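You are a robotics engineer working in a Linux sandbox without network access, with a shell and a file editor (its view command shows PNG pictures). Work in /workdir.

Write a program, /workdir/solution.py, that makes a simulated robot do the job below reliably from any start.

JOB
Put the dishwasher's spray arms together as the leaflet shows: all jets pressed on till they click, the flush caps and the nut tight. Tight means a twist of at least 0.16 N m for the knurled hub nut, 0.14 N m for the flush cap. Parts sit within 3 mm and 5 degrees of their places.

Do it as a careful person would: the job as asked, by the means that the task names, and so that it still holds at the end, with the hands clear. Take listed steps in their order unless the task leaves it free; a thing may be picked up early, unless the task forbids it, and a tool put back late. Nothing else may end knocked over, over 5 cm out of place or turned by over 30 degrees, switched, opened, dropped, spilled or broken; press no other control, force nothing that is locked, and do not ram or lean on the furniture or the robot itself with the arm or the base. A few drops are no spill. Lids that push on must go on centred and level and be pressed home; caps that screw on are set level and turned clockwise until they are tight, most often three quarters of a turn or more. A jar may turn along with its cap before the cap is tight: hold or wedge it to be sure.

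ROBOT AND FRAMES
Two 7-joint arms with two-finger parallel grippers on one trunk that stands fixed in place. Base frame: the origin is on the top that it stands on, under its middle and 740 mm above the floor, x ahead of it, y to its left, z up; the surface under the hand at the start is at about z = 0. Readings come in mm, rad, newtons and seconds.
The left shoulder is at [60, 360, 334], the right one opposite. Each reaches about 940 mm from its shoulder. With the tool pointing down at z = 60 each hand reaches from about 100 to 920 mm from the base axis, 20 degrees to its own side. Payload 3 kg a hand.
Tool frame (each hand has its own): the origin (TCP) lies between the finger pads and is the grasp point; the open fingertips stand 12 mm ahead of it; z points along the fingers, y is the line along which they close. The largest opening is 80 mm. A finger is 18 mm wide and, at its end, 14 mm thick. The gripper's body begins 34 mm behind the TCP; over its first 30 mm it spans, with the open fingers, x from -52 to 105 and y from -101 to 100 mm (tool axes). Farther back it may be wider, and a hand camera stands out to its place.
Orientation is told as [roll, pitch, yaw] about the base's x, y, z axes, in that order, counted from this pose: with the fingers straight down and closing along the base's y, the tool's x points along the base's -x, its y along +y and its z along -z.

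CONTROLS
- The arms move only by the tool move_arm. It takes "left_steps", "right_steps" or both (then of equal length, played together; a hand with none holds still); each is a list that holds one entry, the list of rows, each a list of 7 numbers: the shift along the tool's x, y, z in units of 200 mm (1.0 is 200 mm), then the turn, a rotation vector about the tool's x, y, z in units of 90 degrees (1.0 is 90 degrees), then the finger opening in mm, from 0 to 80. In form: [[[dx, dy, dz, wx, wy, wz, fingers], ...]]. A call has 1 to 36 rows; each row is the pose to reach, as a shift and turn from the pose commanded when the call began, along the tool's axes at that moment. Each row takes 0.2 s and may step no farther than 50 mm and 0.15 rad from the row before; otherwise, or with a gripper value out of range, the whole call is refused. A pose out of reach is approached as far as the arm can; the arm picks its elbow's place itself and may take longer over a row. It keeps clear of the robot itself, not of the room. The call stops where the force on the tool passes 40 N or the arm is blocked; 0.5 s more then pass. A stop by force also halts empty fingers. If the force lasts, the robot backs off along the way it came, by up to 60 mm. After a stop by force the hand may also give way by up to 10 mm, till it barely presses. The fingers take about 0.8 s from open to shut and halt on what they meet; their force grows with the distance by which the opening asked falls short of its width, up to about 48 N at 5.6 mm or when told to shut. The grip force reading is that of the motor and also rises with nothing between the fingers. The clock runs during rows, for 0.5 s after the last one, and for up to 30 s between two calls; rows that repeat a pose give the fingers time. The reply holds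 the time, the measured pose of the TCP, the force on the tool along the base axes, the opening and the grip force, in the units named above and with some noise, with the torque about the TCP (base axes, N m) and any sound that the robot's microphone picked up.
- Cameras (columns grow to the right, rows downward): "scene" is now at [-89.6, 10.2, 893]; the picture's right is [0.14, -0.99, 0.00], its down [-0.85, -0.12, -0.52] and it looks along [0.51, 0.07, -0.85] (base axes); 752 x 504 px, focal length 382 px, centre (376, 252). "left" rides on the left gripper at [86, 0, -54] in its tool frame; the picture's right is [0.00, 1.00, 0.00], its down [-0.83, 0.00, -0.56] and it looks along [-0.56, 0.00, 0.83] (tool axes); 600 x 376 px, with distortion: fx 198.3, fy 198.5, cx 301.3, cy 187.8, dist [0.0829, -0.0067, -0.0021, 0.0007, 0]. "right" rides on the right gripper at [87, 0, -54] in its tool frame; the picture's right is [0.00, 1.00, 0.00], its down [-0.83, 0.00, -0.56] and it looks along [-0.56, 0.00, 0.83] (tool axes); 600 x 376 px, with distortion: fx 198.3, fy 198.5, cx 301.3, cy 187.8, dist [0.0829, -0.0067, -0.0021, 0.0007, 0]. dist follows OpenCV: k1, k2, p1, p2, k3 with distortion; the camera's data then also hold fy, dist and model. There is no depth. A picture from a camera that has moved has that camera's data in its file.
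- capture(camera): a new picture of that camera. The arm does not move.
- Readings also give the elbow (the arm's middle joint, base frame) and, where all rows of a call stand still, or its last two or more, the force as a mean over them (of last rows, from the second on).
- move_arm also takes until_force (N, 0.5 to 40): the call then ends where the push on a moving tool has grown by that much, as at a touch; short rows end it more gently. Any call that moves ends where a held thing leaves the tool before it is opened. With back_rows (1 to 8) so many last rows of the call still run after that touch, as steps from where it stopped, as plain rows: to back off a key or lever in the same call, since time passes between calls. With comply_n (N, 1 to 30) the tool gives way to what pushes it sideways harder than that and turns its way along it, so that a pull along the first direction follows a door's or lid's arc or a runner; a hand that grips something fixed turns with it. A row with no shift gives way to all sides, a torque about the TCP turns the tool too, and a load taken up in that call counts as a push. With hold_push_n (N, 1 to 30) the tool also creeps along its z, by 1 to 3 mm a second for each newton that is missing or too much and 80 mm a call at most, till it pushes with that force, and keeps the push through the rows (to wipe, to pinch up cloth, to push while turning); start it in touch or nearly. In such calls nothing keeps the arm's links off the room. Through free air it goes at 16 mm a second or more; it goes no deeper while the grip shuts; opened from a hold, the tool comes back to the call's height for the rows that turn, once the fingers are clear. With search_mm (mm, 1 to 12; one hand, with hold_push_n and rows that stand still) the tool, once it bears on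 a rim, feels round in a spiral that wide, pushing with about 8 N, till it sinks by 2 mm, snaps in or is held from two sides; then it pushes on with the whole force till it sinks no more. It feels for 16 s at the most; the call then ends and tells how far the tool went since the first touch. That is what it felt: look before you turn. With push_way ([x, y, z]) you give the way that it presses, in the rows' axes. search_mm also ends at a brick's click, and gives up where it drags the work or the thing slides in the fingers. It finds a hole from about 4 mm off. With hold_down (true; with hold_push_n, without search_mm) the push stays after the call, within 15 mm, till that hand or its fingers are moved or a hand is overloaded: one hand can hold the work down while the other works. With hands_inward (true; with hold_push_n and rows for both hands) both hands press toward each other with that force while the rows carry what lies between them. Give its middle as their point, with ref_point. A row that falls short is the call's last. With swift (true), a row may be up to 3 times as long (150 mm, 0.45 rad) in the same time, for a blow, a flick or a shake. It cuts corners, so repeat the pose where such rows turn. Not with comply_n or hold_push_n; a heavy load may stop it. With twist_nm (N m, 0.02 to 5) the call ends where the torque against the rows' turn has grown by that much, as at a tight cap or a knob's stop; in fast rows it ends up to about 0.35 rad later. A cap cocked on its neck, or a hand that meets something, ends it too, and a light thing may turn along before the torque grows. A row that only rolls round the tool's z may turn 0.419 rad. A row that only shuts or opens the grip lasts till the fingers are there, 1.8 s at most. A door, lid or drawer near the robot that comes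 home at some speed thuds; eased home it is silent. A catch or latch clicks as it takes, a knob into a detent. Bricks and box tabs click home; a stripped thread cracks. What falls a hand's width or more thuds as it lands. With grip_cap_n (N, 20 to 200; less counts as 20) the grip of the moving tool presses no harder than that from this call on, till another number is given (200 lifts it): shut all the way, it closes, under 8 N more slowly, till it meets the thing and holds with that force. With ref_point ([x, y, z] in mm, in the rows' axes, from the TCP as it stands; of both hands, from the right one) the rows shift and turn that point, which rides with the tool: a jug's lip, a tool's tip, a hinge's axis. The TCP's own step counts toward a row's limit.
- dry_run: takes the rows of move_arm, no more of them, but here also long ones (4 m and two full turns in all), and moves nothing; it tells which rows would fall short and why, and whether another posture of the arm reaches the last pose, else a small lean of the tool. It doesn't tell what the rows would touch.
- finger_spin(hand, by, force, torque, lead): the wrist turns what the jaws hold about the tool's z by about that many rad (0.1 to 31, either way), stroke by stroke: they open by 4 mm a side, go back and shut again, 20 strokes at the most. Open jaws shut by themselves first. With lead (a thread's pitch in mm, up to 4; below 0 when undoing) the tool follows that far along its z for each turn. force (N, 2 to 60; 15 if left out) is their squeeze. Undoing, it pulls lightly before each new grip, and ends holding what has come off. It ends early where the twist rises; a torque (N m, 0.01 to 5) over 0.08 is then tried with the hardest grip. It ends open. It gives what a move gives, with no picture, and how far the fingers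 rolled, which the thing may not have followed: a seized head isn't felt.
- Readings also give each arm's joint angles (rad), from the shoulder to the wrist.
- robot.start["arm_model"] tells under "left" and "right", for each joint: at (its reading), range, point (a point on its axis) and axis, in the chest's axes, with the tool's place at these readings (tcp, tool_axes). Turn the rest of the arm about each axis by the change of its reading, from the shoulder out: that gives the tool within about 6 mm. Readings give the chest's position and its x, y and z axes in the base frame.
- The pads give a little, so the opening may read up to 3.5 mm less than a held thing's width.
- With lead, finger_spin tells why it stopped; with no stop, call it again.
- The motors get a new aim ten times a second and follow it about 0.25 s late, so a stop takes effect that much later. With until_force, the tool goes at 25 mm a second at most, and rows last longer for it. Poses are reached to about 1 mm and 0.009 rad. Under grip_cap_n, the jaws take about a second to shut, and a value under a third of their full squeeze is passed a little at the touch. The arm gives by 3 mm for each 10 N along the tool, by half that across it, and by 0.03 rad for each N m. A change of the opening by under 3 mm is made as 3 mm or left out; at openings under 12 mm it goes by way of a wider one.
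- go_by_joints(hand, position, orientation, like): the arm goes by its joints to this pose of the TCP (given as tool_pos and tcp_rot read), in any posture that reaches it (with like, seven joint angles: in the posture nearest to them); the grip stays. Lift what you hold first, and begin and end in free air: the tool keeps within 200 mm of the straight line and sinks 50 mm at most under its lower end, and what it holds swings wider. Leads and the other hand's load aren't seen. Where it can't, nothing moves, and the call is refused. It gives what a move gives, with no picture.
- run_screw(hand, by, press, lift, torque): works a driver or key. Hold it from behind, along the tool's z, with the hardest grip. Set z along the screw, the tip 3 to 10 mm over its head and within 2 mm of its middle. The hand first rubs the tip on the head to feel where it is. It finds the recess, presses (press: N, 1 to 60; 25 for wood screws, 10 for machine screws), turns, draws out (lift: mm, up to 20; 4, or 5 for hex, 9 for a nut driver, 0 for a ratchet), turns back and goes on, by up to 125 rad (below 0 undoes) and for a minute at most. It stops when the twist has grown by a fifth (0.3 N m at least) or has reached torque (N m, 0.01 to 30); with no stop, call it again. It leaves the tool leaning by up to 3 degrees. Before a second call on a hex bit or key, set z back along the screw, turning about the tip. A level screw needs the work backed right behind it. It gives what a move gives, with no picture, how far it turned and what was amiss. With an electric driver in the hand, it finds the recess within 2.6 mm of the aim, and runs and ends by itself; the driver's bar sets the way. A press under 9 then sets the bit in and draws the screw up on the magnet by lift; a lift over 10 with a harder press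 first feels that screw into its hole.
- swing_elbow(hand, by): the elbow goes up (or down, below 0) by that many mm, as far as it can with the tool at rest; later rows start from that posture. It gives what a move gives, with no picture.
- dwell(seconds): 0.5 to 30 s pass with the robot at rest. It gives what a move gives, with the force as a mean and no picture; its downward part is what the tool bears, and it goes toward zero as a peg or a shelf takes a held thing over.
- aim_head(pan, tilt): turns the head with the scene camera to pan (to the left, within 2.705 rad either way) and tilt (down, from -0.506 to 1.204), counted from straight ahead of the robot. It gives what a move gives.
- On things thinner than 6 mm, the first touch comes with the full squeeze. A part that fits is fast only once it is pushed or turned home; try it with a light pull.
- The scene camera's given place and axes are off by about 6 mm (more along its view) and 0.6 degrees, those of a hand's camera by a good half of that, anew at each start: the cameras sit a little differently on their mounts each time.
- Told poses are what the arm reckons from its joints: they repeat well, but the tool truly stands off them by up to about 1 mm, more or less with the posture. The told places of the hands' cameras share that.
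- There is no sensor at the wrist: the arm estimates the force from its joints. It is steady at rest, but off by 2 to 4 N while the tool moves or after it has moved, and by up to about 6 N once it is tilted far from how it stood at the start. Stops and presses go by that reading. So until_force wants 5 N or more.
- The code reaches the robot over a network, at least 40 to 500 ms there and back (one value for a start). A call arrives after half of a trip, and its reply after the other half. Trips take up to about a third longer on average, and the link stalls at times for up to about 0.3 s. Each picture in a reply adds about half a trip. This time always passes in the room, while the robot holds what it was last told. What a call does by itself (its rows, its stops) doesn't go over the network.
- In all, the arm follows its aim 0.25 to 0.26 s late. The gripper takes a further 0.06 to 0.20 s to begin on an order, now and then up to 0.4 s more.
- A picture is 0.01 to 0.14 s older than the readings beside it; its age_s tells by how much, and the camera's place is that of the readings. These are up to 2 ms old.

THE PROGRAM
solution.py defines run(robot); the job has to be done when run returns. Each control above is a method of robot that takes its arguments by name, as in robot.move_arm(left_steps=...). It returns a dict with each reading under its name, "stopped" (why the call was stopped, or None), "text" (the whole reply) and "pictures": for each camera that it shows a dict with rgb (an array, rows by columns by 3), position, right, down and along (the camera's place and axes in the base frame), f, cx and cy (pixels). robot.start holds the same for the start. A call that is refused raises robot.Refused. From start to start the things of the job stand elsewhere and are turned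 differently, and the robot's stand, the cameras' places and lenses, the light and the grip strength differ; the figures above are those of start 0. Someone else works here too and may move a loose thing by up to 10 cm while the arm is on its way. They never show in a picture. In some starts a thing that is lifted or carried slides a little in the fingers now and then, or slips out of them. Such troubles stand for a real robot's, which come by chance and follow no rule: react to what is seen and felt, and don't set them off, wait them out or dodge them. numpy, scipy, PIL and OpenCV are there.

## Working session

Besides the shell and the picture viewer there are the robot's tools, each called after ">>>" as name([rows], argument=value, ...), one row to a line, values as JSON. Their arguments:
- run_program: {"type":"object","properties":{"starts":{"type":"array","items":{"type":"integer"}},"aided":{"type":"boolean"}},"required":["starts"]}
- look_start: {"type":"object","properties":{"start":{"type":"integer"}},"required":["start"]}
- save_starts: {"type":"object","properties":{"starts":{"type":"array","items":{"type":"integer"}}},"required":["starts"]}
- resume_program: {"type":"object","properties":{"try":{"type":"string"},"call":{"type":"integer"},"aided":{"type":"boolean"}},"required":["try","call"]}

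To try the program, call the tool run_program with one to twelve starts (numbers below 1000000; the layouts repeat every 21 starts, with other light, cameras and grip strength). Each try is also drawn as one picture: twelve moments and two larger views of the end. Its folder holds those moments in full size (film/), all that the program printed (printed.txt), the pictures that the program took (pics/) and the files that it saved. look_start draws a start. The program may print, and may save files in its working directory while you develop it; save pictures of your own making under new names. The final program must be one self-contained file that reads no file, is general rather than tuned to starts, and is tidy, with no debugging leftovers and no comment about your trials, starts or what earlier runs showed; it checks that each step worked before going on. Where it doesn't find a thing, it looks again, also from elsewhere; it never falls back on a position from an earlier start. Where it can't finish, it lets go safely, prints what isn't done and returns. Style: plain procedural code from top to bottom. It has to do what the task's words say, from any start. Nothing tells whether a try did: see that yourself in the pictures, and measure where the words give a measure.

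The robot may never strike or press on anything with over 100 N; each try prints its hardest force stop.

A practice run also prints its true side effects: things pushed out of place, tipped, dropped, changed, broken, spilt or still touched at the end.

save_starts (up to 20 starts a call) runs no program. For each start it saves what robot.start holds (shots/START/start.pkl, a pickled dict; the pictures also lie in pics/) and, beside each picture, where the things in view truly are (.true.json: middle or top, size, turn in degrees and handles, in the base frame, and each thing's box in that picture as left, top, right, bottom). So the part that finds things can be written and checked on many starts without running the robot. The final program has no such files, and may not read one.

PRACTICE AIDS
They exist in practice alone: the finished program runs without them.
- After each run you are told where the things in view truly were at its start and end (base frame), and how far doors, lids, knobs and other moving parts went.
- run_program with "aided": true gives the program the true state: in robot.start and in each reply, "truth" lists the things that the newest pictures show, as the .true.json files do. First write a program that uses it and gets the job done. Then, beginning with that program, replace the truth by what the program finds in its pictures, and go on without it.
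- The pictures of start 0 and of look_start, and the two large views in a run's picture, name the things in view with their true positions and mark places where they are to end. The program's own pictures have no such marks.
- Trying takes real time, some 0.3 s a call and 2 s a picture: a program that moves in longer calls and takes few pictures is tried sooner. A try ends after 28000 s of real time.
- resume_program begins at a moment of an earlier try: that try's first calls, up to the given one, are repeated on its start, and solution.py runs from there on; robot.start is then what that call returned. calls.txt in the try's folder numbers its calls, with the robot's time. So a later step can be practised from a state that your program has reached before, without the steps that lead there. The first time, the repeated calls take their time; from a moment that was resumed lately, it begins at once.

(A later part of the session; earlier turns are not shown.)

```bash
cd /workdir && ls && wc -l src/* && cat build.sh && cat src/10_base.py src/15_parts.py
```

```text
build.sh
cal0_left6.npy
cal0_left9.npy
cal0_right6.npy
cal0_right9.npy
cases.py
core.py
drop_exp.py
ev.sh
geo1.py
geo2.py
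geo3.py
inject.py
ld.py
leaf.py
leafpos.py
lib0.py
mkres.py
mont.py
motion0.py
pics
pr.sh
runs
shots
solution.py
src
src_v14
src_v19
src_v21
src_v23
src_v32
start0
stray.py
sub.py
t1.py
t10.py
t11.py
t12.py
t13.py
t14.py
t15.py
t16.py
t17.py
t18.py
t19.py
t2.py
t3.py
t4.py
t5.py
t6.py
t7.py
t8.py
t9.py
v
  314 src/10_base.py
   99 src/15_parts.py
  100 src/17_fallen.py
  153 src/20_motion.py
  298 src/30_handling.py
  127 src/35_recover.py
  226 src/40_steps.py
   82 src/90_debug.py
   50 src/dbg.py
   12 src/log.py
 1461 total
#!/bin/bash
cd /workdir; cat src/10_base.py src/15_parts.py src/17_fallen.py src/20_motion.py src/30_handling.py src/35_recover.py src/40_steps.py > core.py
if [ "$1" = final ]; then cp core.py solution.py; else cat core.py src/90_debug.py $1 > solution.py; fi
python3 -m pyflakes solution.py 2>/dev/null; python3 -c "import ast;ast.parse(open('/workdir/solution.py').read())"; wc -l solution.py
"""Assembles the dishwasher's spray arms in the order of the leaflet.

Lengths are in mm, angles in rad, places in the robot's base frame.
"""
import itertools

import cv2
import numpy as np
from scipy.ndimage import gaussian_filter1d, map_coordinates
from scipy.optimize import differential_evolution, least_squares
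from scipy.spatial.transform import Rotation

HANDS = ("left", "right")
SIDE = {"left": 1, "right": -1}
OTHER = {"left": "right", "right": "left"}
UP = np.array([0.0, 0.0, 1.0])
TOOL_DOWN = np.diag([-1.0, 1.0, -1.0])
LEVEL = np.zeros(3)
CROSSWISE = np.array([0.0, 0.0, np.pi / 2])
TIP, FINGER, WRIST, WRIST_LINK = 12.4, 14.0, 207.0, 88.0
SHOULDER = {"left": np.array([60.0, 360.0, 334.0]), "right": np.array([60.0, -360.0, 334.0])}
FOLDED, NEAREST, FARTHEST = 226.0, 155.0, 770.0
TRAVEL, HIGH, SLANT = 110.0, 220.0, 0.45

WASH_NIPPLES, NECKS, RINSE_NIPPLES = (-154, -112, -70, 70, 112, 154), (-208, 208), (-124, -72, 72, 124)
BAR_TOP, NIPPLE_TOP, NECK_TOP, RINSE_TOP, SPINDLE_TOP, STUD_TOP = 20.0, 27.5, 28.5, 48.0, 50.0, 68.0
RINSE_HEIGHT, NOZZLE, BORE = 23.5, 2.3, 2.8
SUPPORTS, TRAY_RIM = (0.0, 4.0, 12.0), 12.0

# rings: silhouette as (radius, height); holes: radius of the hole in its foot and in its top; tint: mix of log colours in which
# it is bright; tips: fingertip height over its foot when gripped; width: opening when gripped; sites: its places along the arm
DARK, BRIGHT = (-1 / 3,) * 3, (1 / 3,) * 3
RINSE_JET = {"rings": ((9, 0), (9, 11), (4.5, 17)), "holes": (5.7, NOZZLE), "tips": 4.5, "width": 16.8}
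PARTS = {
    "blue jet": {"rings": ((10.5, 0), (10.5, 11), (4.5, 17)), "holes": (5.7, NOZZLE), "tint": (-1, 0, 1), "tips": 4.5, "width": 19.7,
                 "sites": WASH_NIPPLES},
    "white jet": dict(RINSE_JET, tint=BRIGHT, sites=(-72, 72)),
    "red jet": dict(RINSE_JET, tint=(1, -1, 0), sites=(124, -124)),
    "flush cap": {"rings": ((15.7, 0), (15.7, 6), (14.7, 13), (13.7, 14)), "holes": (12, 0), "tint": DARK, "tips": 3.0, "width": 30.5,
                  "sites": NECKS},
    "hub seal": {"rings": ((17.6, 0), (17.6, 4)), "holes": (8.4, 8.4), "tint": DARK, "tips": 0.0, "width": 31.0, "sites": (0,)},
    "rinse arm": {"rings": ((20, 0), (20, 16)), "holes": (8, 8), "tint": DARK, "tips": 8.5, "width": 39.6, "sites": (0,)},
    "washer": {"rings": ((15, 0), (15, 4)), "holes": (8, 8), "tint": BRIGHT, "tips": 0.0, "width": 29.2, "sites": (0,)},
    "hub nut": {"rings": ((13, 0), (16.2, 6.5), (16.2, 14)), "holes": (4.2, 4.2), "tint": (0.5, 0.5, -1), "tips": 4.0, "width": 32.7,
                "sites": (0,)},
}
COLOURED = ("blue jet", "red jet", "hub nut")

state = {}


class Setback(Exception):
    """A step did not go as planned."""


# ---------------------------------------------------------------- geometry

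def unit(angle):
    return np.array([np.cos(angle), np.sin(angle), 0.0])


def at_height(point, z):
    return np.array([point[0], point[1], z], float)


def apart(a, b):
    return float(np.hypot(a[0] - b[0], a[1] - b[1]))


def wrap(angle, period=2 * np.pi):
    return (angle + period / 2) % period - period / 2


def attitude(yaw=0.0, pitch=0.0, roll=0.0):
    """The axes of a tool that is turned about itself by yaw, and then tilted about the base's x and y."""
    return Rotation.from_euler("zxy", [yaw, roll, pitch]).as_matrix() @ TOOL_DOWN


def angles_of(turn):
    """The yaw, pitch and roll of a tool that has made this turn from pointing straight down."""
    return turn.as_euler("zxy")[[0, 2, 1]]


def circle(radius, count):
    return radius * np.array([unit(2 * np.pi * k / count) for k in range(count)])


def normalised(vectors):
    return vectors / np.linalg.norm(vectors, axis=-1, keepdims=True)


def spokes(axes, count):
    """Unit vectors all round each of the axes."""
    first = np.cross(axes, [0.48, 0.6, 0.64])
    return circle(1, count)[:, :2] @ normalised(np.stack([first, np.cross(axes, first)], -2))


def along_arm(arm, s, z=0.0):
    return at_height(arm, z) + s * unit(arm[2])


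# ---------------------------------------------------------------- cameras

def camera(raw):
    return {"rgb": raw["rgb"].astype(np.float32), "seen": np.ones(raw["rgb"].shape[:2], np.float32),
            "at": np.array(raw["position"], float), "axes": np.array([raw["right"], raw["down"], raw["along"]], float),
            "lens": (raw["f"], raw.get("fy", raw["f"]), raw["cx"], raw["cy"]), "dist": raw.get("dist", np.zeros(5))}


def remounted(pic, mount):
    """The picture with its camera shifted (mm) and turned (mrad) along the camera's own axes."""
    return dict(pic, at=pic["at"] + mount[:3] @ pic["axes"], axes=Rotation.from_rotvec(mount[3:6] / 1000).as_matrix() @ pic["axes"])


def project(pic, points):
    local = (np.asarray(points, float) - pic["at"]) @ pic["axes"].T
    depth = np.maximum(local[..., 2], 1e-3)
    x, y = local[..., 0] / depth, local[..., 1] / depth
    r2 = np.minimum(x * x + y * y, 6.0)
    k1, k2, p1, p2, k3 = pic["dist"]
    gain = 1 + r2 * (k1 + r2 * (k2 + r2 * k3))
    u = x * gain + 2 * p1 * x * y + p2 * (r2 + 2 * x * x)
    v = y * gain + p1 * (r2 + 2 * y * y) + 2 * p2 * x * y
    fx, fy, cx, cy = pic["lens"]
    return np.stack([fx * u + cx, fy * v + cy], -1)


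def to_height(pic, points, z):
    """Slides points along their lines of sight to the height z."""
    sight = np.asarray(points, float) - pic["at"]
    return pic["at"] + sight * ((z - pic["at"][2]) / sight[..., 2:])


def hide_gripper(pic, pos, rot, width):
    """Marks the fingers and the gripper's body as not seen."""
    seen = pic["seen"]
    for side in (-1, 1):
        for sections in (((13, 10, -2, 15), (-9, 10, -2, 15)), ((-7, 10, 6, 16), (-36, 12, 14, 32))):
            corners = [[x, side * (width / 2 + y), z] for z, half, *ys in sections for x in (-half, half) for y in ys]
            hull = cv2.convexHull(project(pic, pos + np.array(corners) @ rot.T).round().astype(np.int32))
            cv2.fillConvexPoly(seen, hull, 0)
    seen[int(project(pic, pos + rot @ [0, 0, -28])[1]):] = 0


def sample(pic, image, points):
    """The image's values at points in space; NaN where they are not seen."""
    uv = project(pic, points)
    where = [uv[..., 1], uv[..., 0]]
    values = map_coordinates(image, where, order=1, mode="nearest")
    return np.where(map_coordinates(pic["seen"], where, order=1) > 0.99, values, np.nan)


def top_view(pic, centre, z, half, step):
    """The picture redrawn on the level plane at z: colours, where it is seen, and each pixel's place."""
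    x, y = (middle + np.arange(-reach, reach + step / 2, step) for middle, reach in zip(centre, np.broadcast_to(half, 2)))
    places = np.stack(np.broadcast_arrays(x[:, None], y[None, :], float(z)), -1)
    uv = project(pic, places).astype(np.float32)
    rgb = cv2.remap(pic["rgb"], uv, None, cv2.INTER_LINEAR, borderMode=cv2.BORDER_REPLICATE)
    return rgb, cv2.remap(pic["seen"], uv, None, cv2.INTER_LINEAR) > 0.99, places


def mean_over(image, zone):
    """The mean over that zone around every pixel."""
    return cv2.filter2D(image, -1, (zone / zone.sum()).astype(np.float32), borderType=cv2.BORDER_REPLICATE)


def ring_mean(image, step, inner, outer, sector=None):
    """The mean over a ring, or over one eighth of it, around every pixel."""
    ticks = np.arange(-int(outer / step + 1), int(outer / step + 1) + 1) * step
    x, y = np.meshgrid(ticks, ticks, indexing="ij")
    kernel = (np.hypot(x, y) >= inner) & (np.hypot(x, y) <= outer)
    if sector is not None:
        kernel &= np.abs(wrap(np.arctan2(y, x) - sector * np.pi / 4)) <= np.pi / 7
    return mean_over(image, kernel)


def peaks(score, places, least, spacing, most=40):
    """The places and values of the score's local maxima, best first."""
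    size = 2 * int(spacing) + 1
    rows, cols = np.nonzero((score >= cv2.dilate(score, np.ones((size, size), np.uint8))) & (score > least))
    order = np.argsort(-score[rows, cols])[:most]
    return [(places[rows[k], cols[k]].copy(), float(score[rows[k], cols[k]])) for k in order]


def centre_bore(pic, image, guess, radius):
    """The middle of a dark round bore near the guess, or None if there is no such bore."""
    rays = circle(1, 32)
    steps = np.arange(max(0.0, radius - 3), radius + 2.3, 0.05)
    centre = np.array(guess, float)
    for _ in range(3):
        profile = sample(pic, image, centre + rays[:, None] * steps[:, None])
        if np.isnan(profile[:, steps < radius + 1]).any():
            return None
        profile = np.nan_to_num(profile)
        dark, bright = np.median(profile[:, 0]), np.percentile(profile.max(1), 15)
        lit = profile > (dark + bright) / 2
        found = lit.any(1)
        if bright < 1.15 * dark + 4 or found.sum() < 26:
            return None
        terms, edge = np.c_[rays[found, :2], np.ones(found.sum())], steps[lit.argmax(1)][found]
        fit = np.linalg.lstsq(terms, edge, rcond=None)[0]
        centre[:2] += fit[:2]
    round_enough = np.std(terms @ fit - edge) < 0.2 + 0.05 * radius
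    return centre if round_enough and abs(fit[2] - radius) < 0.9 + 0.05 * radius else None


def dark_spots(pic, centre, z, half, radius):
    """The dark spots of about that radius on the plane at z, within half of the centre, clearest first."""
    step = max(0.6, radius / 5)
    rgb, seen, places = top_view(pic, centre, z, np.add(half, radius + 3), step)
    light = np.log(rgb.max(2) + 8)
    rim = np.min([ring_mean(light, step, radius + 0.3, radius + 2.2, k) for k in range(8)], axis=0)
    score = (rim - ring_mean(light, step, 0, 0.65 * radius)) * seen
    return [place for place, _ in peaks(score, places, 0.1, 2 * radius / step)]


def find_bores(pic, centre, z, half, radius):
    """Those of the dark spots that are round bores of just that radius."""
    image = pic["rgb"].max(2)
    bores = [centre_bore(pic, image, spot, radius) for spot in dark_spots(pic, centre, z, half, radius)]
    return [bore for bore in bores if bore is not None]


def outline(pic, foot, rings, image, reach):
    """Fits the silhouette of an upright round part, given as (radius, height) rings over its foot.

    The part is bright in the image. Returns the fitted foot, the share of the outline that was
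    found, and by how much its radius is greater than given.
    """
    rays = circle(1, 72)
    foot, share, swell = np.array(foot, float), 0.0, 0.0
    for width in (reach, max(1.5, reach / 2), 1.3):
        top = foot[2] + max(h for _, h in rings)
        rims = np.array([to_height(pic, foot + h * UP + (r + swell) * rays, top) for r, h in rings])
        rim = rims[np.argmax(np.sum(rims * rays, -1), 0), np.arange(len(rays))]
        steps = np.arange(-width - 1, width + 1.01, 0.1)
        profile = sample(pic, image, rim[:, None] + rays[:, None] * steps[:, None])
        slope = -gaussian_filter1d(np.nan_to_num(profile), 4, axis=1, order=1, mode="nearest")[:, 10:-10] * 10
        best = slope.argmax(1)
        good = ~np.isnan(profile).any(1) & (slope.max(1) > 0.04) & (best > 0) & (best < slope.shape[1] - 1)
        if good.sum() < 10:
            return foot, 0.0, swell
        terms, edge = np.c_[rays[good, :2], np.ones(good.sum())], steps[10:-10][best[good]]
        fit = least_squares(lambda p: np.r_[terms @ p - edge, 0.6 * p[2]], np.zeros(3), loss="soft_l1", f_scale=0.15)
        foot[:2] += fit.x[:2]
        share, swell = np.sum(np.abs(fit.fun[:-1]) < 0.7) / len(rays), swell + fit.x[2]
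    return foot, share, swell


def match_row(pic, marks, guess, reach, stretch=0.015):
    """Finds a bar by its bores. marks are (distance along the bar, height, radius).

    Returns its pose (x, y, heading) and the pairs of mark and seen place, or None.
    """
    length = max(abs(s) for s, _, _ in marks)
    half = np.minimum(reach + length * (abs(unit(guess[2])[:2]) + 0.1), 270)
    found = {kind: find_bores(pic, guess, kind[0], half, kind[1]) for kind in {mark[1:] for mark in marks}}
    pairs = [(k, bore) for k, mark in enumerate(marks) for bore in found[mark[1:]]
             if apart(bore, along_arm(guess, mark[0])) < reach + 0.5 * abs(mark[0]) * min(1, reach / 100)]
    index = np.array([k for k, _ in pairs], int)
    s = np.array([marks[k][0] for k in index], float)
    seen = np.array([complex(bore[0], bore[1]) for _, bore in pairs])
    best, best_rank = None, None
    for i, j in itertools.combinations(range(len(pairs)), 2):
        if s[i] == s[j]:
            continue
        axis = (seen[j] - seen[i]) / (s[j] - s[i])
        middle = seen[i] - s[i] * axis
        shift = abs(middle - complex(guess[0], guess[1]))
        if abs(abs(axis) - 1) > stretch + 0.8 / abs(s[j] - s[i]) or abs(wrap(np.angle(axis) - guess[2])) > np.pi / 2 or shift > reach:
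            continue
        fits = np.abs(middle + s * axis - seen) < 1.2 + 25 * stretch
        rank = (len(set(index[fits])), -shift)
        if best is None or rank > best_rank:
            best, best_rank = fits, rank
    if best is None or best_rank[0] < 3:
        return None
    axis = np.sum((s[best] - s[best].mean()) * seen[best])
    axis /= abs(axis)
    middle = np.mean(seen[best] - s[best] * axis)
    pose = np.array([middle.real, middle.imag, guess[2] + wrap(np.angle(axis) - guess[2])])
    return pose, [(marks[k], bore) for (k, bore), fit in zip(pairs, best) if fit]


def spot_wash_arm(pic):
    """The rough pose of the wash arm, a dark tapered bar with a darker hub, in a picture of the whole table."""
    rgb, seen, places = top_view(pic, (450, 0), 15, (300, 500), 4)
    light = np.log(rgb.mean(2) + 8)
    light[~seen] = np.percentile(light[seen], 70)
    x, y = np.meshgrid(*[np.arange(-240, 241, 4)] * 2, indexing="ij")
    best, pose = -1.0, None
    for heading in np.radians(np.arange(30, 151, 3)):
        s, t = abs(x * np.cos(heading) + y * np.sin(heading)), abs(y * np.cos(heading) - x * np.sin(heading))
        zone = (s < 238) & (t < 62) & ((s > 25) | (t < 42))
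        shade = np.where(np.hypot(s, t) < 42, -1.6, -1.0 * ((s < 228) & (t < 33 - s / 17)))
        shade = (shade - shade[zone].mean()) * zone
        spread = np.maximum(mean_over(light ** 2, zone) - mean_over(light, zone) ** 2, 0) + 0.01
        score = cv2.filter2D(light, -1, shade / zone.sum()) / np.sqrt(spread * np.mean(shade[zone] ** 2))
        if score.max() > best:
            best, pose = score.max(), np.r_[places[np.unravel_index(score.argmax(), score.shape)][:2], heading]
    return pose


def solve_mount(views, arm):
    """The camera's offset on its mount that best explains several views of the wash arm's bores."""
    def misfit(p):
        errors = [p[:3] / 60, p[3:6] / 100, p[9:] / 15]
        for pic, pairs in views:
            model = [along_arm(p[6:9], s, z + p[9]) for (s, z, _), _ in pairs]
            errors.append((project(remounted(pic, p), model) - project(pic, [bore for _, bore in pairs])).ravel())
        return np.concatenate(errors)

    fit = least_squares(misfit, np.r_[np.zeros(6), arm, 0.0], loss="soft_l1", f_scale=0.3, x_scale=[1] * 8 + [0.01, 1])
    return fit.x[:6], fit.x[6:9], fit.x[9], np.percentile(np.abs(fit.fun[7:]), 85)


# ---------------------------------------------------------------- finding parts

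def tinted(rgb, kind):
    """An image in which parts of that kind stand out bright."""
    return np.log(rgb + 8) @ np.array(PARTS[kind]["tint"], np.float32)


def size_of(kind):
    """A part's radius and height."""
    return np.max(PARTS[kind]["rings"], axis=0)


def extent(kind, lengthwise):
    """How far a part reaches from its middle in a direction that has that share along its axis."""
    height = size_of(kind)[1]
    return np.max([(h - height / 2) * lengthwise + r * np.sqrt(1.0001 - lengthwise ** 2) for r, h in PARTS[kind]["rings"]], 0)


def colours(pic, points):
    """The smoothed colours at those of the points that are seen."""
    smooth = cv2.blur(pic["rgb"], (3, 3))
    found = np.array([sample(pic, smooth[..., k], points) for k in range(3)]).T
    return found[~np.isnan(found[:, 0])]


def greyish(colour):
    return np.ptp(np.log(np.median(colour, 0) + 8)) < 0.35


def jet_kind(pic, nozzle):
    """Which jet has its nozzle there, by the colour of its cone's near side; None if it is no jet."""
    facing = np.arctan2(*(pic["at"] - nozzle)[1::-1])
    cone = colours(pic, nozzle - 4 * UP + 6.5 * np.array([unit(facing + turn) for turn in np.linspace(-1.2, 1.2, 12)]))
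    if len(cone) < 6:
        return None
    for kind in ("blue jet", "red jet"):
        if np.median(tinted(cone, kind)) > 0.4:
            return kind
    even = np.percentile(cone.mean(1), 10) > 0.5 * cone.mean(1).max()
    return "white jet" if even and greyish(cone) and np.median(cone) > 0.55 * np.median(pic["rgb"][:200]) else None


def fit_ring(pic, kind, foot, reach=4.0):
    return outline(pic, foot, PARTS[kind]["rings"], tinted(pic["rgb"], kind), reach)


def is_ring(pic, kind, foot, share, swell):
    """Whether a fitted outline has that kind's size and colour. A cap must also be told from the seal."""
    radius, height = size_of(kind)
    top = foot + height * UP
    zones = [colours(pic, top + points) for points in (circle(11, 24), circle(radius + 4, 24), circle(5, 24))]
    if share < 0.5 or not -2.5 < swell < 1.5 or min(map(len, zones)) < 10:
        return False
    face, around, middle = (tinted(zone, kind) for zone in zones)
    contrast = np.median(face) - np.median(around)
    if kind == "flush cap":
        pierced = np.median(face) - np.percentile(middle, 8) > 0.15 * contrast
        if pierced or fit_ring(pic, "hub seal", top - 4 * UP)[1] > share:
            return False
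    return contrast > 0.15 and greyish(zones[0]) != (kind == "hub nut")


def sight(pic, kind, centre, half, headings=(0.0, np.pi / 2), known=False):
    """The upright parts of a kind within half of the centre, taken to stand at its height, as (x, y, z, heading).

    A part that is known to be there is not told from other kinds again.
    """
    radius, height = size_of(kind)
    if kind == "rinse arm":
        marks = [(s, centre[2] + RINSE_HEIGHT, BORE) for s in RINSE_NIPPLES] + [(0, centre[2] + height, 8.0)]
        rows = [match_row(pic, marks, np.r_[centre[:2], heading], np.max(half), 0.04) for heading in headings]
        return [np.insert(row[0], 2, centre[2]) for row in rows if row]
    if "jet" in kind:
        nozzles = find_bores(pic, centre, centre[2] + height, half, NOZZLE)
        return [np.r_[nozzle - height * UP, 0.0] for nozzle in nozzles if known or jet_kind(pic, nozzle) == kind]
    rgb, seen, places = top_view(pic, centre, centre[2] + height, np.add(half, radius + 8), 1.5)
    image = tinted(rgb, kind)
    face = [ring_mean(image, 1.5, PARTS[kind]["holes"][1] + 1.5, radius - 3, k) for k in range(8)]
    around = [ring_mean(image, 1.5, radius + 2, radius + 6, k) for k in range(8)]
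    score = (np.min(face, 0) - np.median(around, 0)) * seen
    fits = [max((fit_ring(pic, kind, top - height * UP + nudge) for nudge in np.r_[[LEVEL], circle(5, 4)]), key=lambda fit: fit[1])
            for top, _ in peaks(score, places, 0.08, radius / 1.5, 6)]
    return [np.r_[fit[0], 0.0] for fit in fits if (fit[1] > 0.5 if known else is_ring(pic, kind, *fit))]


def triangulate(kind, sightings):
    """The foot of a part seen as (picture, spot) from several places, and by how much the lines of sight miss it."""
    height = size_of(kind)[1]
    terms, sides = [], []
    for pic, spot in sightings:
        ray = spot[:3] + height * UP - pic["at"]
        slope, weight = ray[:2] / ray[2], 150 / np.linalg.norm(ray)
        terms.append(weight * np.c_[np.eye(2), -slope])
        sides.append(weight * (spot[:2] - slope * spot[2]))
    terms, sides = np.concatenate(terms), np.concatenate(sides)
    foot = np.linalg.lstsq(terms, sides, rcond=None)[0]
    return foot, np.abs(terms @ foot - sides).max()
```

```bash
cd /workdir && cat src/17_fallen.py src/20_motion.py
```

```text
# ---------------------------------------------------------------- finding parts that lie any way up

def lumpiness(pic, kind, centre, z, half):
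    """How much each place on the plane at z looks like a lone lump of that kind's size and tint; NaN where it is not seen well."""
    radius, step = np.hypot(*size_of(kind) * [1, 0.3]), 1.5
    rgb, seen, places = top_view(pic, centre, z, half, step)
    image = cv2.GaussianBlur(tinted(rgb, kind), (0, 0), 0.6)
    slope = np.gradient(image, axis=0) + 1j * np.gradient(image, axis=1)
    bend = (slope / (np.abs(slope) + 0.06)) ** 2
    curved = []
    for inner, outer in ((radius - 9, radius + 1), (radius + 5, radius + 12)):
        edges, real, imag = (ring_mean(layer, step, inner, outer) for layer in (np.abs(bend), bend.real, bend.imag))
        curved.append(np.sqrt(np.maximum(edges - np.hypot(real, imag), 0)))
    face, around = ([ring_mean(image, step, radius + inner, radius + outer, k) for k in range(8)] for inner, outer in ((-6, -2), (2, 7)))
    score = curved[0] - 0.7 * curved[1] + 0.6 * np.tanh(np.sort(face, 0)[2] - np.median(around, 0))
    return np.where(seen & (np.linalg.norm(places - pic["at"], axis=-1) < 1.8 * (pic["at"][2] - z)), score, np.nan), places


def lumps(pics, kind, centre, half, heights):
    """The places at those heights where the pictures agree on such a lump, with their scores, best first."""
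    found = []
    for z in heights:
        scores, places = zip(*(lumpiness(pic, kind, centre, z, half) for pic in pics))
        score = np.nansum(scores, 0) / (np.isfinite(scores).sum(0) + 0.3)
        found += peaks(score.astype(np.float32), places[0], 0.1, 8)
    found.sort(key=lambda lump: -lump[1])
    return [(place, score) for k, (place, score) in enumerate(found) if all(apart(place, better) > 12 for better, _ in found[:k])]


def edges_along(pic, tint, kind, middles, axes):
    """For each pose, how much of its outline has an edge just inside it, right on it, and just outside it."""
    rays, flat = spokes(middles - pic["at"], 32), circle(1, 32)
    reach = np.min(extent(kind, np.sum(rays * axes[:, None], -1))[:, None] / np.maximum(flat @ flat.T, 0.01), -1)
    profile = [sample(pic, tint, middles[:, None] + rays * (reach + beyond)[..., None]) for beyond in (-2.1, -0.7, 0.7, 2.1)]
    return np.tanh(np.abs(np.nan_to_num(np.diff(profile, axis=0))) / 0.15).mean(-1)


def likeness(pic, tint, light, kind, middles, axes):
    """How well each pose explains a picture: by sharp edges along the outline, and a dark hole in a plain face at the near end."""
    radius, height = size_of(kind)
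    ahead = normalised(middles - pic["at"])
    score = [-0.35, 1, -0.35] @ edges_along(pic, tint, kind, middles, axes)
    for end, hole in zip((-1, 1), PARTS[kind]["holes"]):
        radii = np.arange(abs(hole - 1.3), radius - 2.5 if end > 0 and "jet" not in kind else hole + 2, 2.6)
        profile = sample(pic, light, (middles + end * height / 2 * axes)[:, None] + radii[:, None, None, None] * spokes(axes, 12))
        steps = np.tanh(np.nan_to_num(np.diff(profile, axis=0)) / 0.3)
        face = min(hole, 6) / 10 * (steps[0].mean(-1) - 0.4) + 0.4 * np.sum(0.15 - np.abs(steps[1:]).mean(-1), 0)
        score += np.clip(-2 * end * np.sum(ahead * axes, 1), 0, 1) * face
    return score


def floor_under(places):
    """The height of the table under each place, or that of the wash arm's bar."""
    s, t = (abs((places - state["arm"]) @ unit(state["arm"][2] + turn)) for turn in (0, np.pi / 2))
    return BAR_TOP * ((s < 228) & (t < 14))


def fit_pose(pics, kind, guess):
    """The middle of a part near the guess and its axis from foot to top, or None if the pictures show no such part."""
    def poses(p):
        return p[:3].T, np.stack([np.sin(p[4]) * np.cos(p[3]), np.sin(p[4]) * np.sin(p[3]), np.cos(p[4])], -1)

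    def cost(p):
        middles, axes = poses(p)
        sunk = floor_under(middles) - (middles[:, 2] - extent(kind, -axes[:, 2]))
        return 0.1 * np.maximum(sunk - 1.5, 0) - np.mean([likeness(*view, kind, middles, axes) for view in views], 0)

    views = [(pic, *(cv2.GaussianBlur(image, (0, 0), 0.7) for image in (tinted(pic["rgb"], kind), np.log(pic["rgb"].max(2) + 8))))
             for pic in pics]
    bounds = [*zip(guess - [6, 6, 11], guess + [6, 6, 10]), (-np.pi, np.pi), (0, np.pi)]
    fit = differential_evolution(cost, bounds, strategy="rand1bin", maxiter=100, popsize=40, tol=0.003, mutation=(0.3, 0.8),
                                 recombination=0.9, seed=0, polish=False, updating="deferred", vectorized=True)
    middle, axis = poses(fit.x)
    outlined = np.mean([edges_along(pic, tint, kind, middle[None], axis[None])[1] for pic, tint, _ in views])
    body = np.concatenate([colours(pic, middle + circle(0.6 * size_of(kind)[0], 12)) for pic in pics])
    if outlined < (0.49 if PARTS[kind]["tint"] == BRIGHT else 0.7) or fit.fun > -0.3 or len(body) < 12:
        return None
    if abs(axis[2]) > 0.9:
        axis = np.sign(axis[2]) * UP
    hue = max(COLOURED, key=lambda name: np.median(tinted(body, name)))
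    if (hue == kind and not greyish(body)) if kind in COLOURED else greyish(body):
        return middle, axis * (np.sign(axis[2]) if size_of(kind)[1] < 6 else 1)
    return None


def spot_rinse_arm(pic, centre):
    """The middle of the rinse arm's row of nipples and the way it runs, at any tilt; None unless all four bores are seen."""
    spots = [spot for spot in dark_spots(pic, centre, 45, 200, BORE) if not is_fitted(spot, pic)][:20]
    rays = [spot - pic["at"] for spot in sorted(spots, key=lambda spot: spot[0])]
    least, pose = 0.4, None
    for four in itertools.combinations([np.cross(np.eye(3), normalised(ray)) for ray in rays], 4):
        terms = np.concatenate([np.kron([1, s / 100], across) for across, s in zip(four, RINSE_NIPPLES)])
        fit = np.linalg.svd(terms)[2][-1]
        fit *= np.copysign(100 / np.linalg.norm(fit[3:]), -fit[2])
        miss = np.abs(terms @ fit).max()
        if miss < least and 18 < pic["at"][2] + fit[2] < 80 and abs(fit[5]) < 45:
            least, pose = miss, (pic["at"] + fit[:3], fit[3:] / 100)
    return pose


# ---------------------------------------------------------------- moving

def tool(hand):
    """The hand's measured place and its angles (yaw, pitch, roll)."""
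    reply = state["reply"]
    return np.array(reply[hand + "_tool_pos"]), angles_of(Rotation.from_euler("xyz", reply[hand + "_tcp_rot"]))


def opening(hand):
    return state["reply"][hand + "_gripper_width"]


def lean(hand, place, roll=0.0, least=0.0):
    """The least pitch that keeps the wrist so far from the shoulder that the elbow stays short of its stop."""
    for pitch in np.arange(least, 0.6, 0.02):
        back = -attitude(0, pitch, roll)[:, 2]
        wrist = place + WRIST * back - SHOULDER[hand]
        if np.hypot(wrist @ back, np.linalg.norm(np.cross(wrist, back)) - WRIST_LINK) > FOLDED:
            break
    return pitch


def upright(hand, place, yaw=0.0):
    """The angles in which the hand travels over a place."""
    load = state[hand]["load"]
    return np.array([yaw, max(lean(hand, place), load["pitch"] if load else 0.0), 0.0])


def send(robot, rows, **options):
    """Plays, for each hand named, rows of (shift, turn) in its tool's axes at the opening last asked for."""
    steps = {hand + "_steps": [[np.r_[np.divide(shift, 200), np.divide(turn, np.pi / 2), state[hand]["width"]].tolist()
                                for shift, turn in rows[hand]]] for hand in rows}
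    state["reply"] = robot.move_arm(**steps, **options)
    for hand in rows:
        load = state[hand]["load"]
        if load and opening(hand) < 0.6 * load["width"]:
            state[hand]["load"], state["last seen"][load["kind"]] = None, tool(hand)[0]
            state["astray"].add(load["kind"])
            raise Setback(f"the {load['kind']} slipped out of the fingers")
    return state["reply"]


def fingers(robot, hand, width, **options):
    state[hand]["width"] = width
    send(robot, {hand: [(LEVEL, LEVEL)]}, **options)


def sink(robot, depths):
    """Moves each hand named straight down by its depth, in one row."""
    return send(robot, {hand: [(attitude(*tool(hand)[1]).T @ (-depth * UP), LEVEL)] for hand, depth in depths.items()})


def twist(robot, hand, angle, lead=0.0, **options):
    """Turns the tool clockwise about its own axis while it follows a thread of that lead."""
    count = int(abs(angle) / 0.41) + 1
    turns = [angle * k / count * UP for k in range(1, count + 1)]
    return send(robot, {hand: [(turn * lead / (2 * np.pi), turn) for turn in turns]}, **options)


def glide(robot, hand, stops, stride, **options):
    """Moves in straight lines through poses (place, angles), in rows no longer than the stride."""
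    poses = [tool(hand)]
    for place, angles in stops:
        start, turned = poses[-1]
        count = int(max(np.linalg.norm(place - start) / stride, np.abs(angles - turned).sum() / 0.14)) + 1
        poses += [(start + (place - start) * k / count, turned + (angles - turned) * k / count) for k in range(1, count + 1)]
    for first in range(1, len(poses), 34):
        here, axes = tool(hand)[0], attitude(*tool(hand)[1])
        rows = [(axes.T @ (p - here), Rotation.from_matrix(axes.T @ attitude(*a)).as_rotvec()) for p, a in poses[first:first + 34]]
        if send(robot, {hand: rows}, **options)["stopped"]:
            break


def go(robot, hand, place, angles, by_way_of=()):
    glide(robot, hand, [*by_way_of, (place, angles)], 42.0)
    if not state["reply"]["stopped"] and 6 < np.linalg.norm(tool(hand)[0] - place) and tool(hand)[0][2] > TRAVEL - 20:
        glide(robot, hand, [(place, angles)], 20.0)
    if state["reply"]["stopped"] or np.linalg.norm(tool(hand)[0] - place) > 6:
        raise Setback(f"the {hand} hand did not get to {np.round(place)}: {state['reply']['stopped'] or 'out of reach'}")


def lift(robot, hand):
    """Rises to the travel height, and turns no more than it must till the fingers are clear."""
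    place, (yaw, pitch, roll) = tool(hand)
    if place[2] < TRAVEL - 20:
        clear, top = at_height(place, max(place[2] + 15, 55)), at_height(place, TRAVEL)
        go(robot, hand, top, upright(hand, top), [(clear, np.array([yaw, max(pitch, lean(hand, clear)), roll]))])


def untwist(robot, hand, most):
    """Brings an upper arm that is rolled by more than that back to the plain elbow-up posture, high over the table."""
    joints = state["reply"][hand + "_joint angles"]
    if abs(joints[2]) > most:
        place = at_height(tool(hand)[0], HIGH)
        go(robot, hand, place, upright(hand, place))
        plain = [wrap(joints[0] + joints[2]), joints[1] * np.cos(joints[2]), 0, joints[3], 0, 0.6, joints[6] + joints[4]]
        try:
            state["reply"] = robot.go_by_joints(hand=hand, position=place.tolist(), orientation=state["reply"][hand + "_tcp_rot"],
                                                like=list(map(float, plain)))
        except robot.Refused:
            state["reply"] = robot.swing_elbow(hand=hand, by=300)


def travel(robot, hand, place, yaw=0.0):
    """Goes to a place at or over the travel height, with the elbow up."""
    lift(robot, hand)
    angles = upright(hand, place, yaw)
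    if np.linalg.norm(tool(hand)[0] - place) > 3 or np.abs(tool(hand)[1] - angles).max() > 0.03:
        untwist(robot, hand, 1.3)
        if abs(state["reply"][hand + "_joint angles"][2]) > 0.8:
            state["reply"] = robot.swing_elbow(hand=hand, by=300)
        start, turned = tool(hand)
        shares = np.linspace(0, 1, int(apart(start, place) / 120) + 2)[1:-1]
        way = [(start + (place - start) * share, turned[0] + (yaw - turned[0]) * share) for share in shares]
        go(robot, hand, place, angles, [(point, upright(hand, point, turn)) for point, turn in way])


def park(robot, hand):
    travel(robot, hand, np.array([385, state["arm"][1] + 470 * SIDE[hand], HIGH]))
    untwist(robot, hand, 0.6)


def settle(robot, hand, place, angles):
    """Corrects what the joints' friction has left over of a move to this pose."""
    for _ in range(4):
        if apart(tool(hand)[0], place) < 0.35 and abs(tool(hand)[0][2] - place[2]) < 1.0:
            break
        go(robot, hand, place, angles)


def lower(robot, hand, place, angles, slack=1.5, stride=4.5):
    """Lowers the tool gently toward a pose and tells how far above it the tool came to rest.

    A touch more than slack above the pose is tried again more slowly, since the force reading can mislead.
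    """
    while True:
        before = tool(hand)[0][2]
        glide(robot, hand, [(place, angles)], stride, until_force=7)
        short = tool(hand)[0][2] - place[2]
        if short < slack or before - tool(hand)[0][2] < 1.0:
            return short
        stride = 2.0


def look(robot, hand):
    """A new picture of the hand's camera."""
    pic = remounted(camera(robot.capture(camera=hand)["pictures"][hand]), state[hand]["mount"])
    place, angles = tool(hand)
    pic["at"] -= state[hand]["rise"] * UP
    hide_gripper(pic, place, attitude(*angles), opening(hand))
    return pic
```

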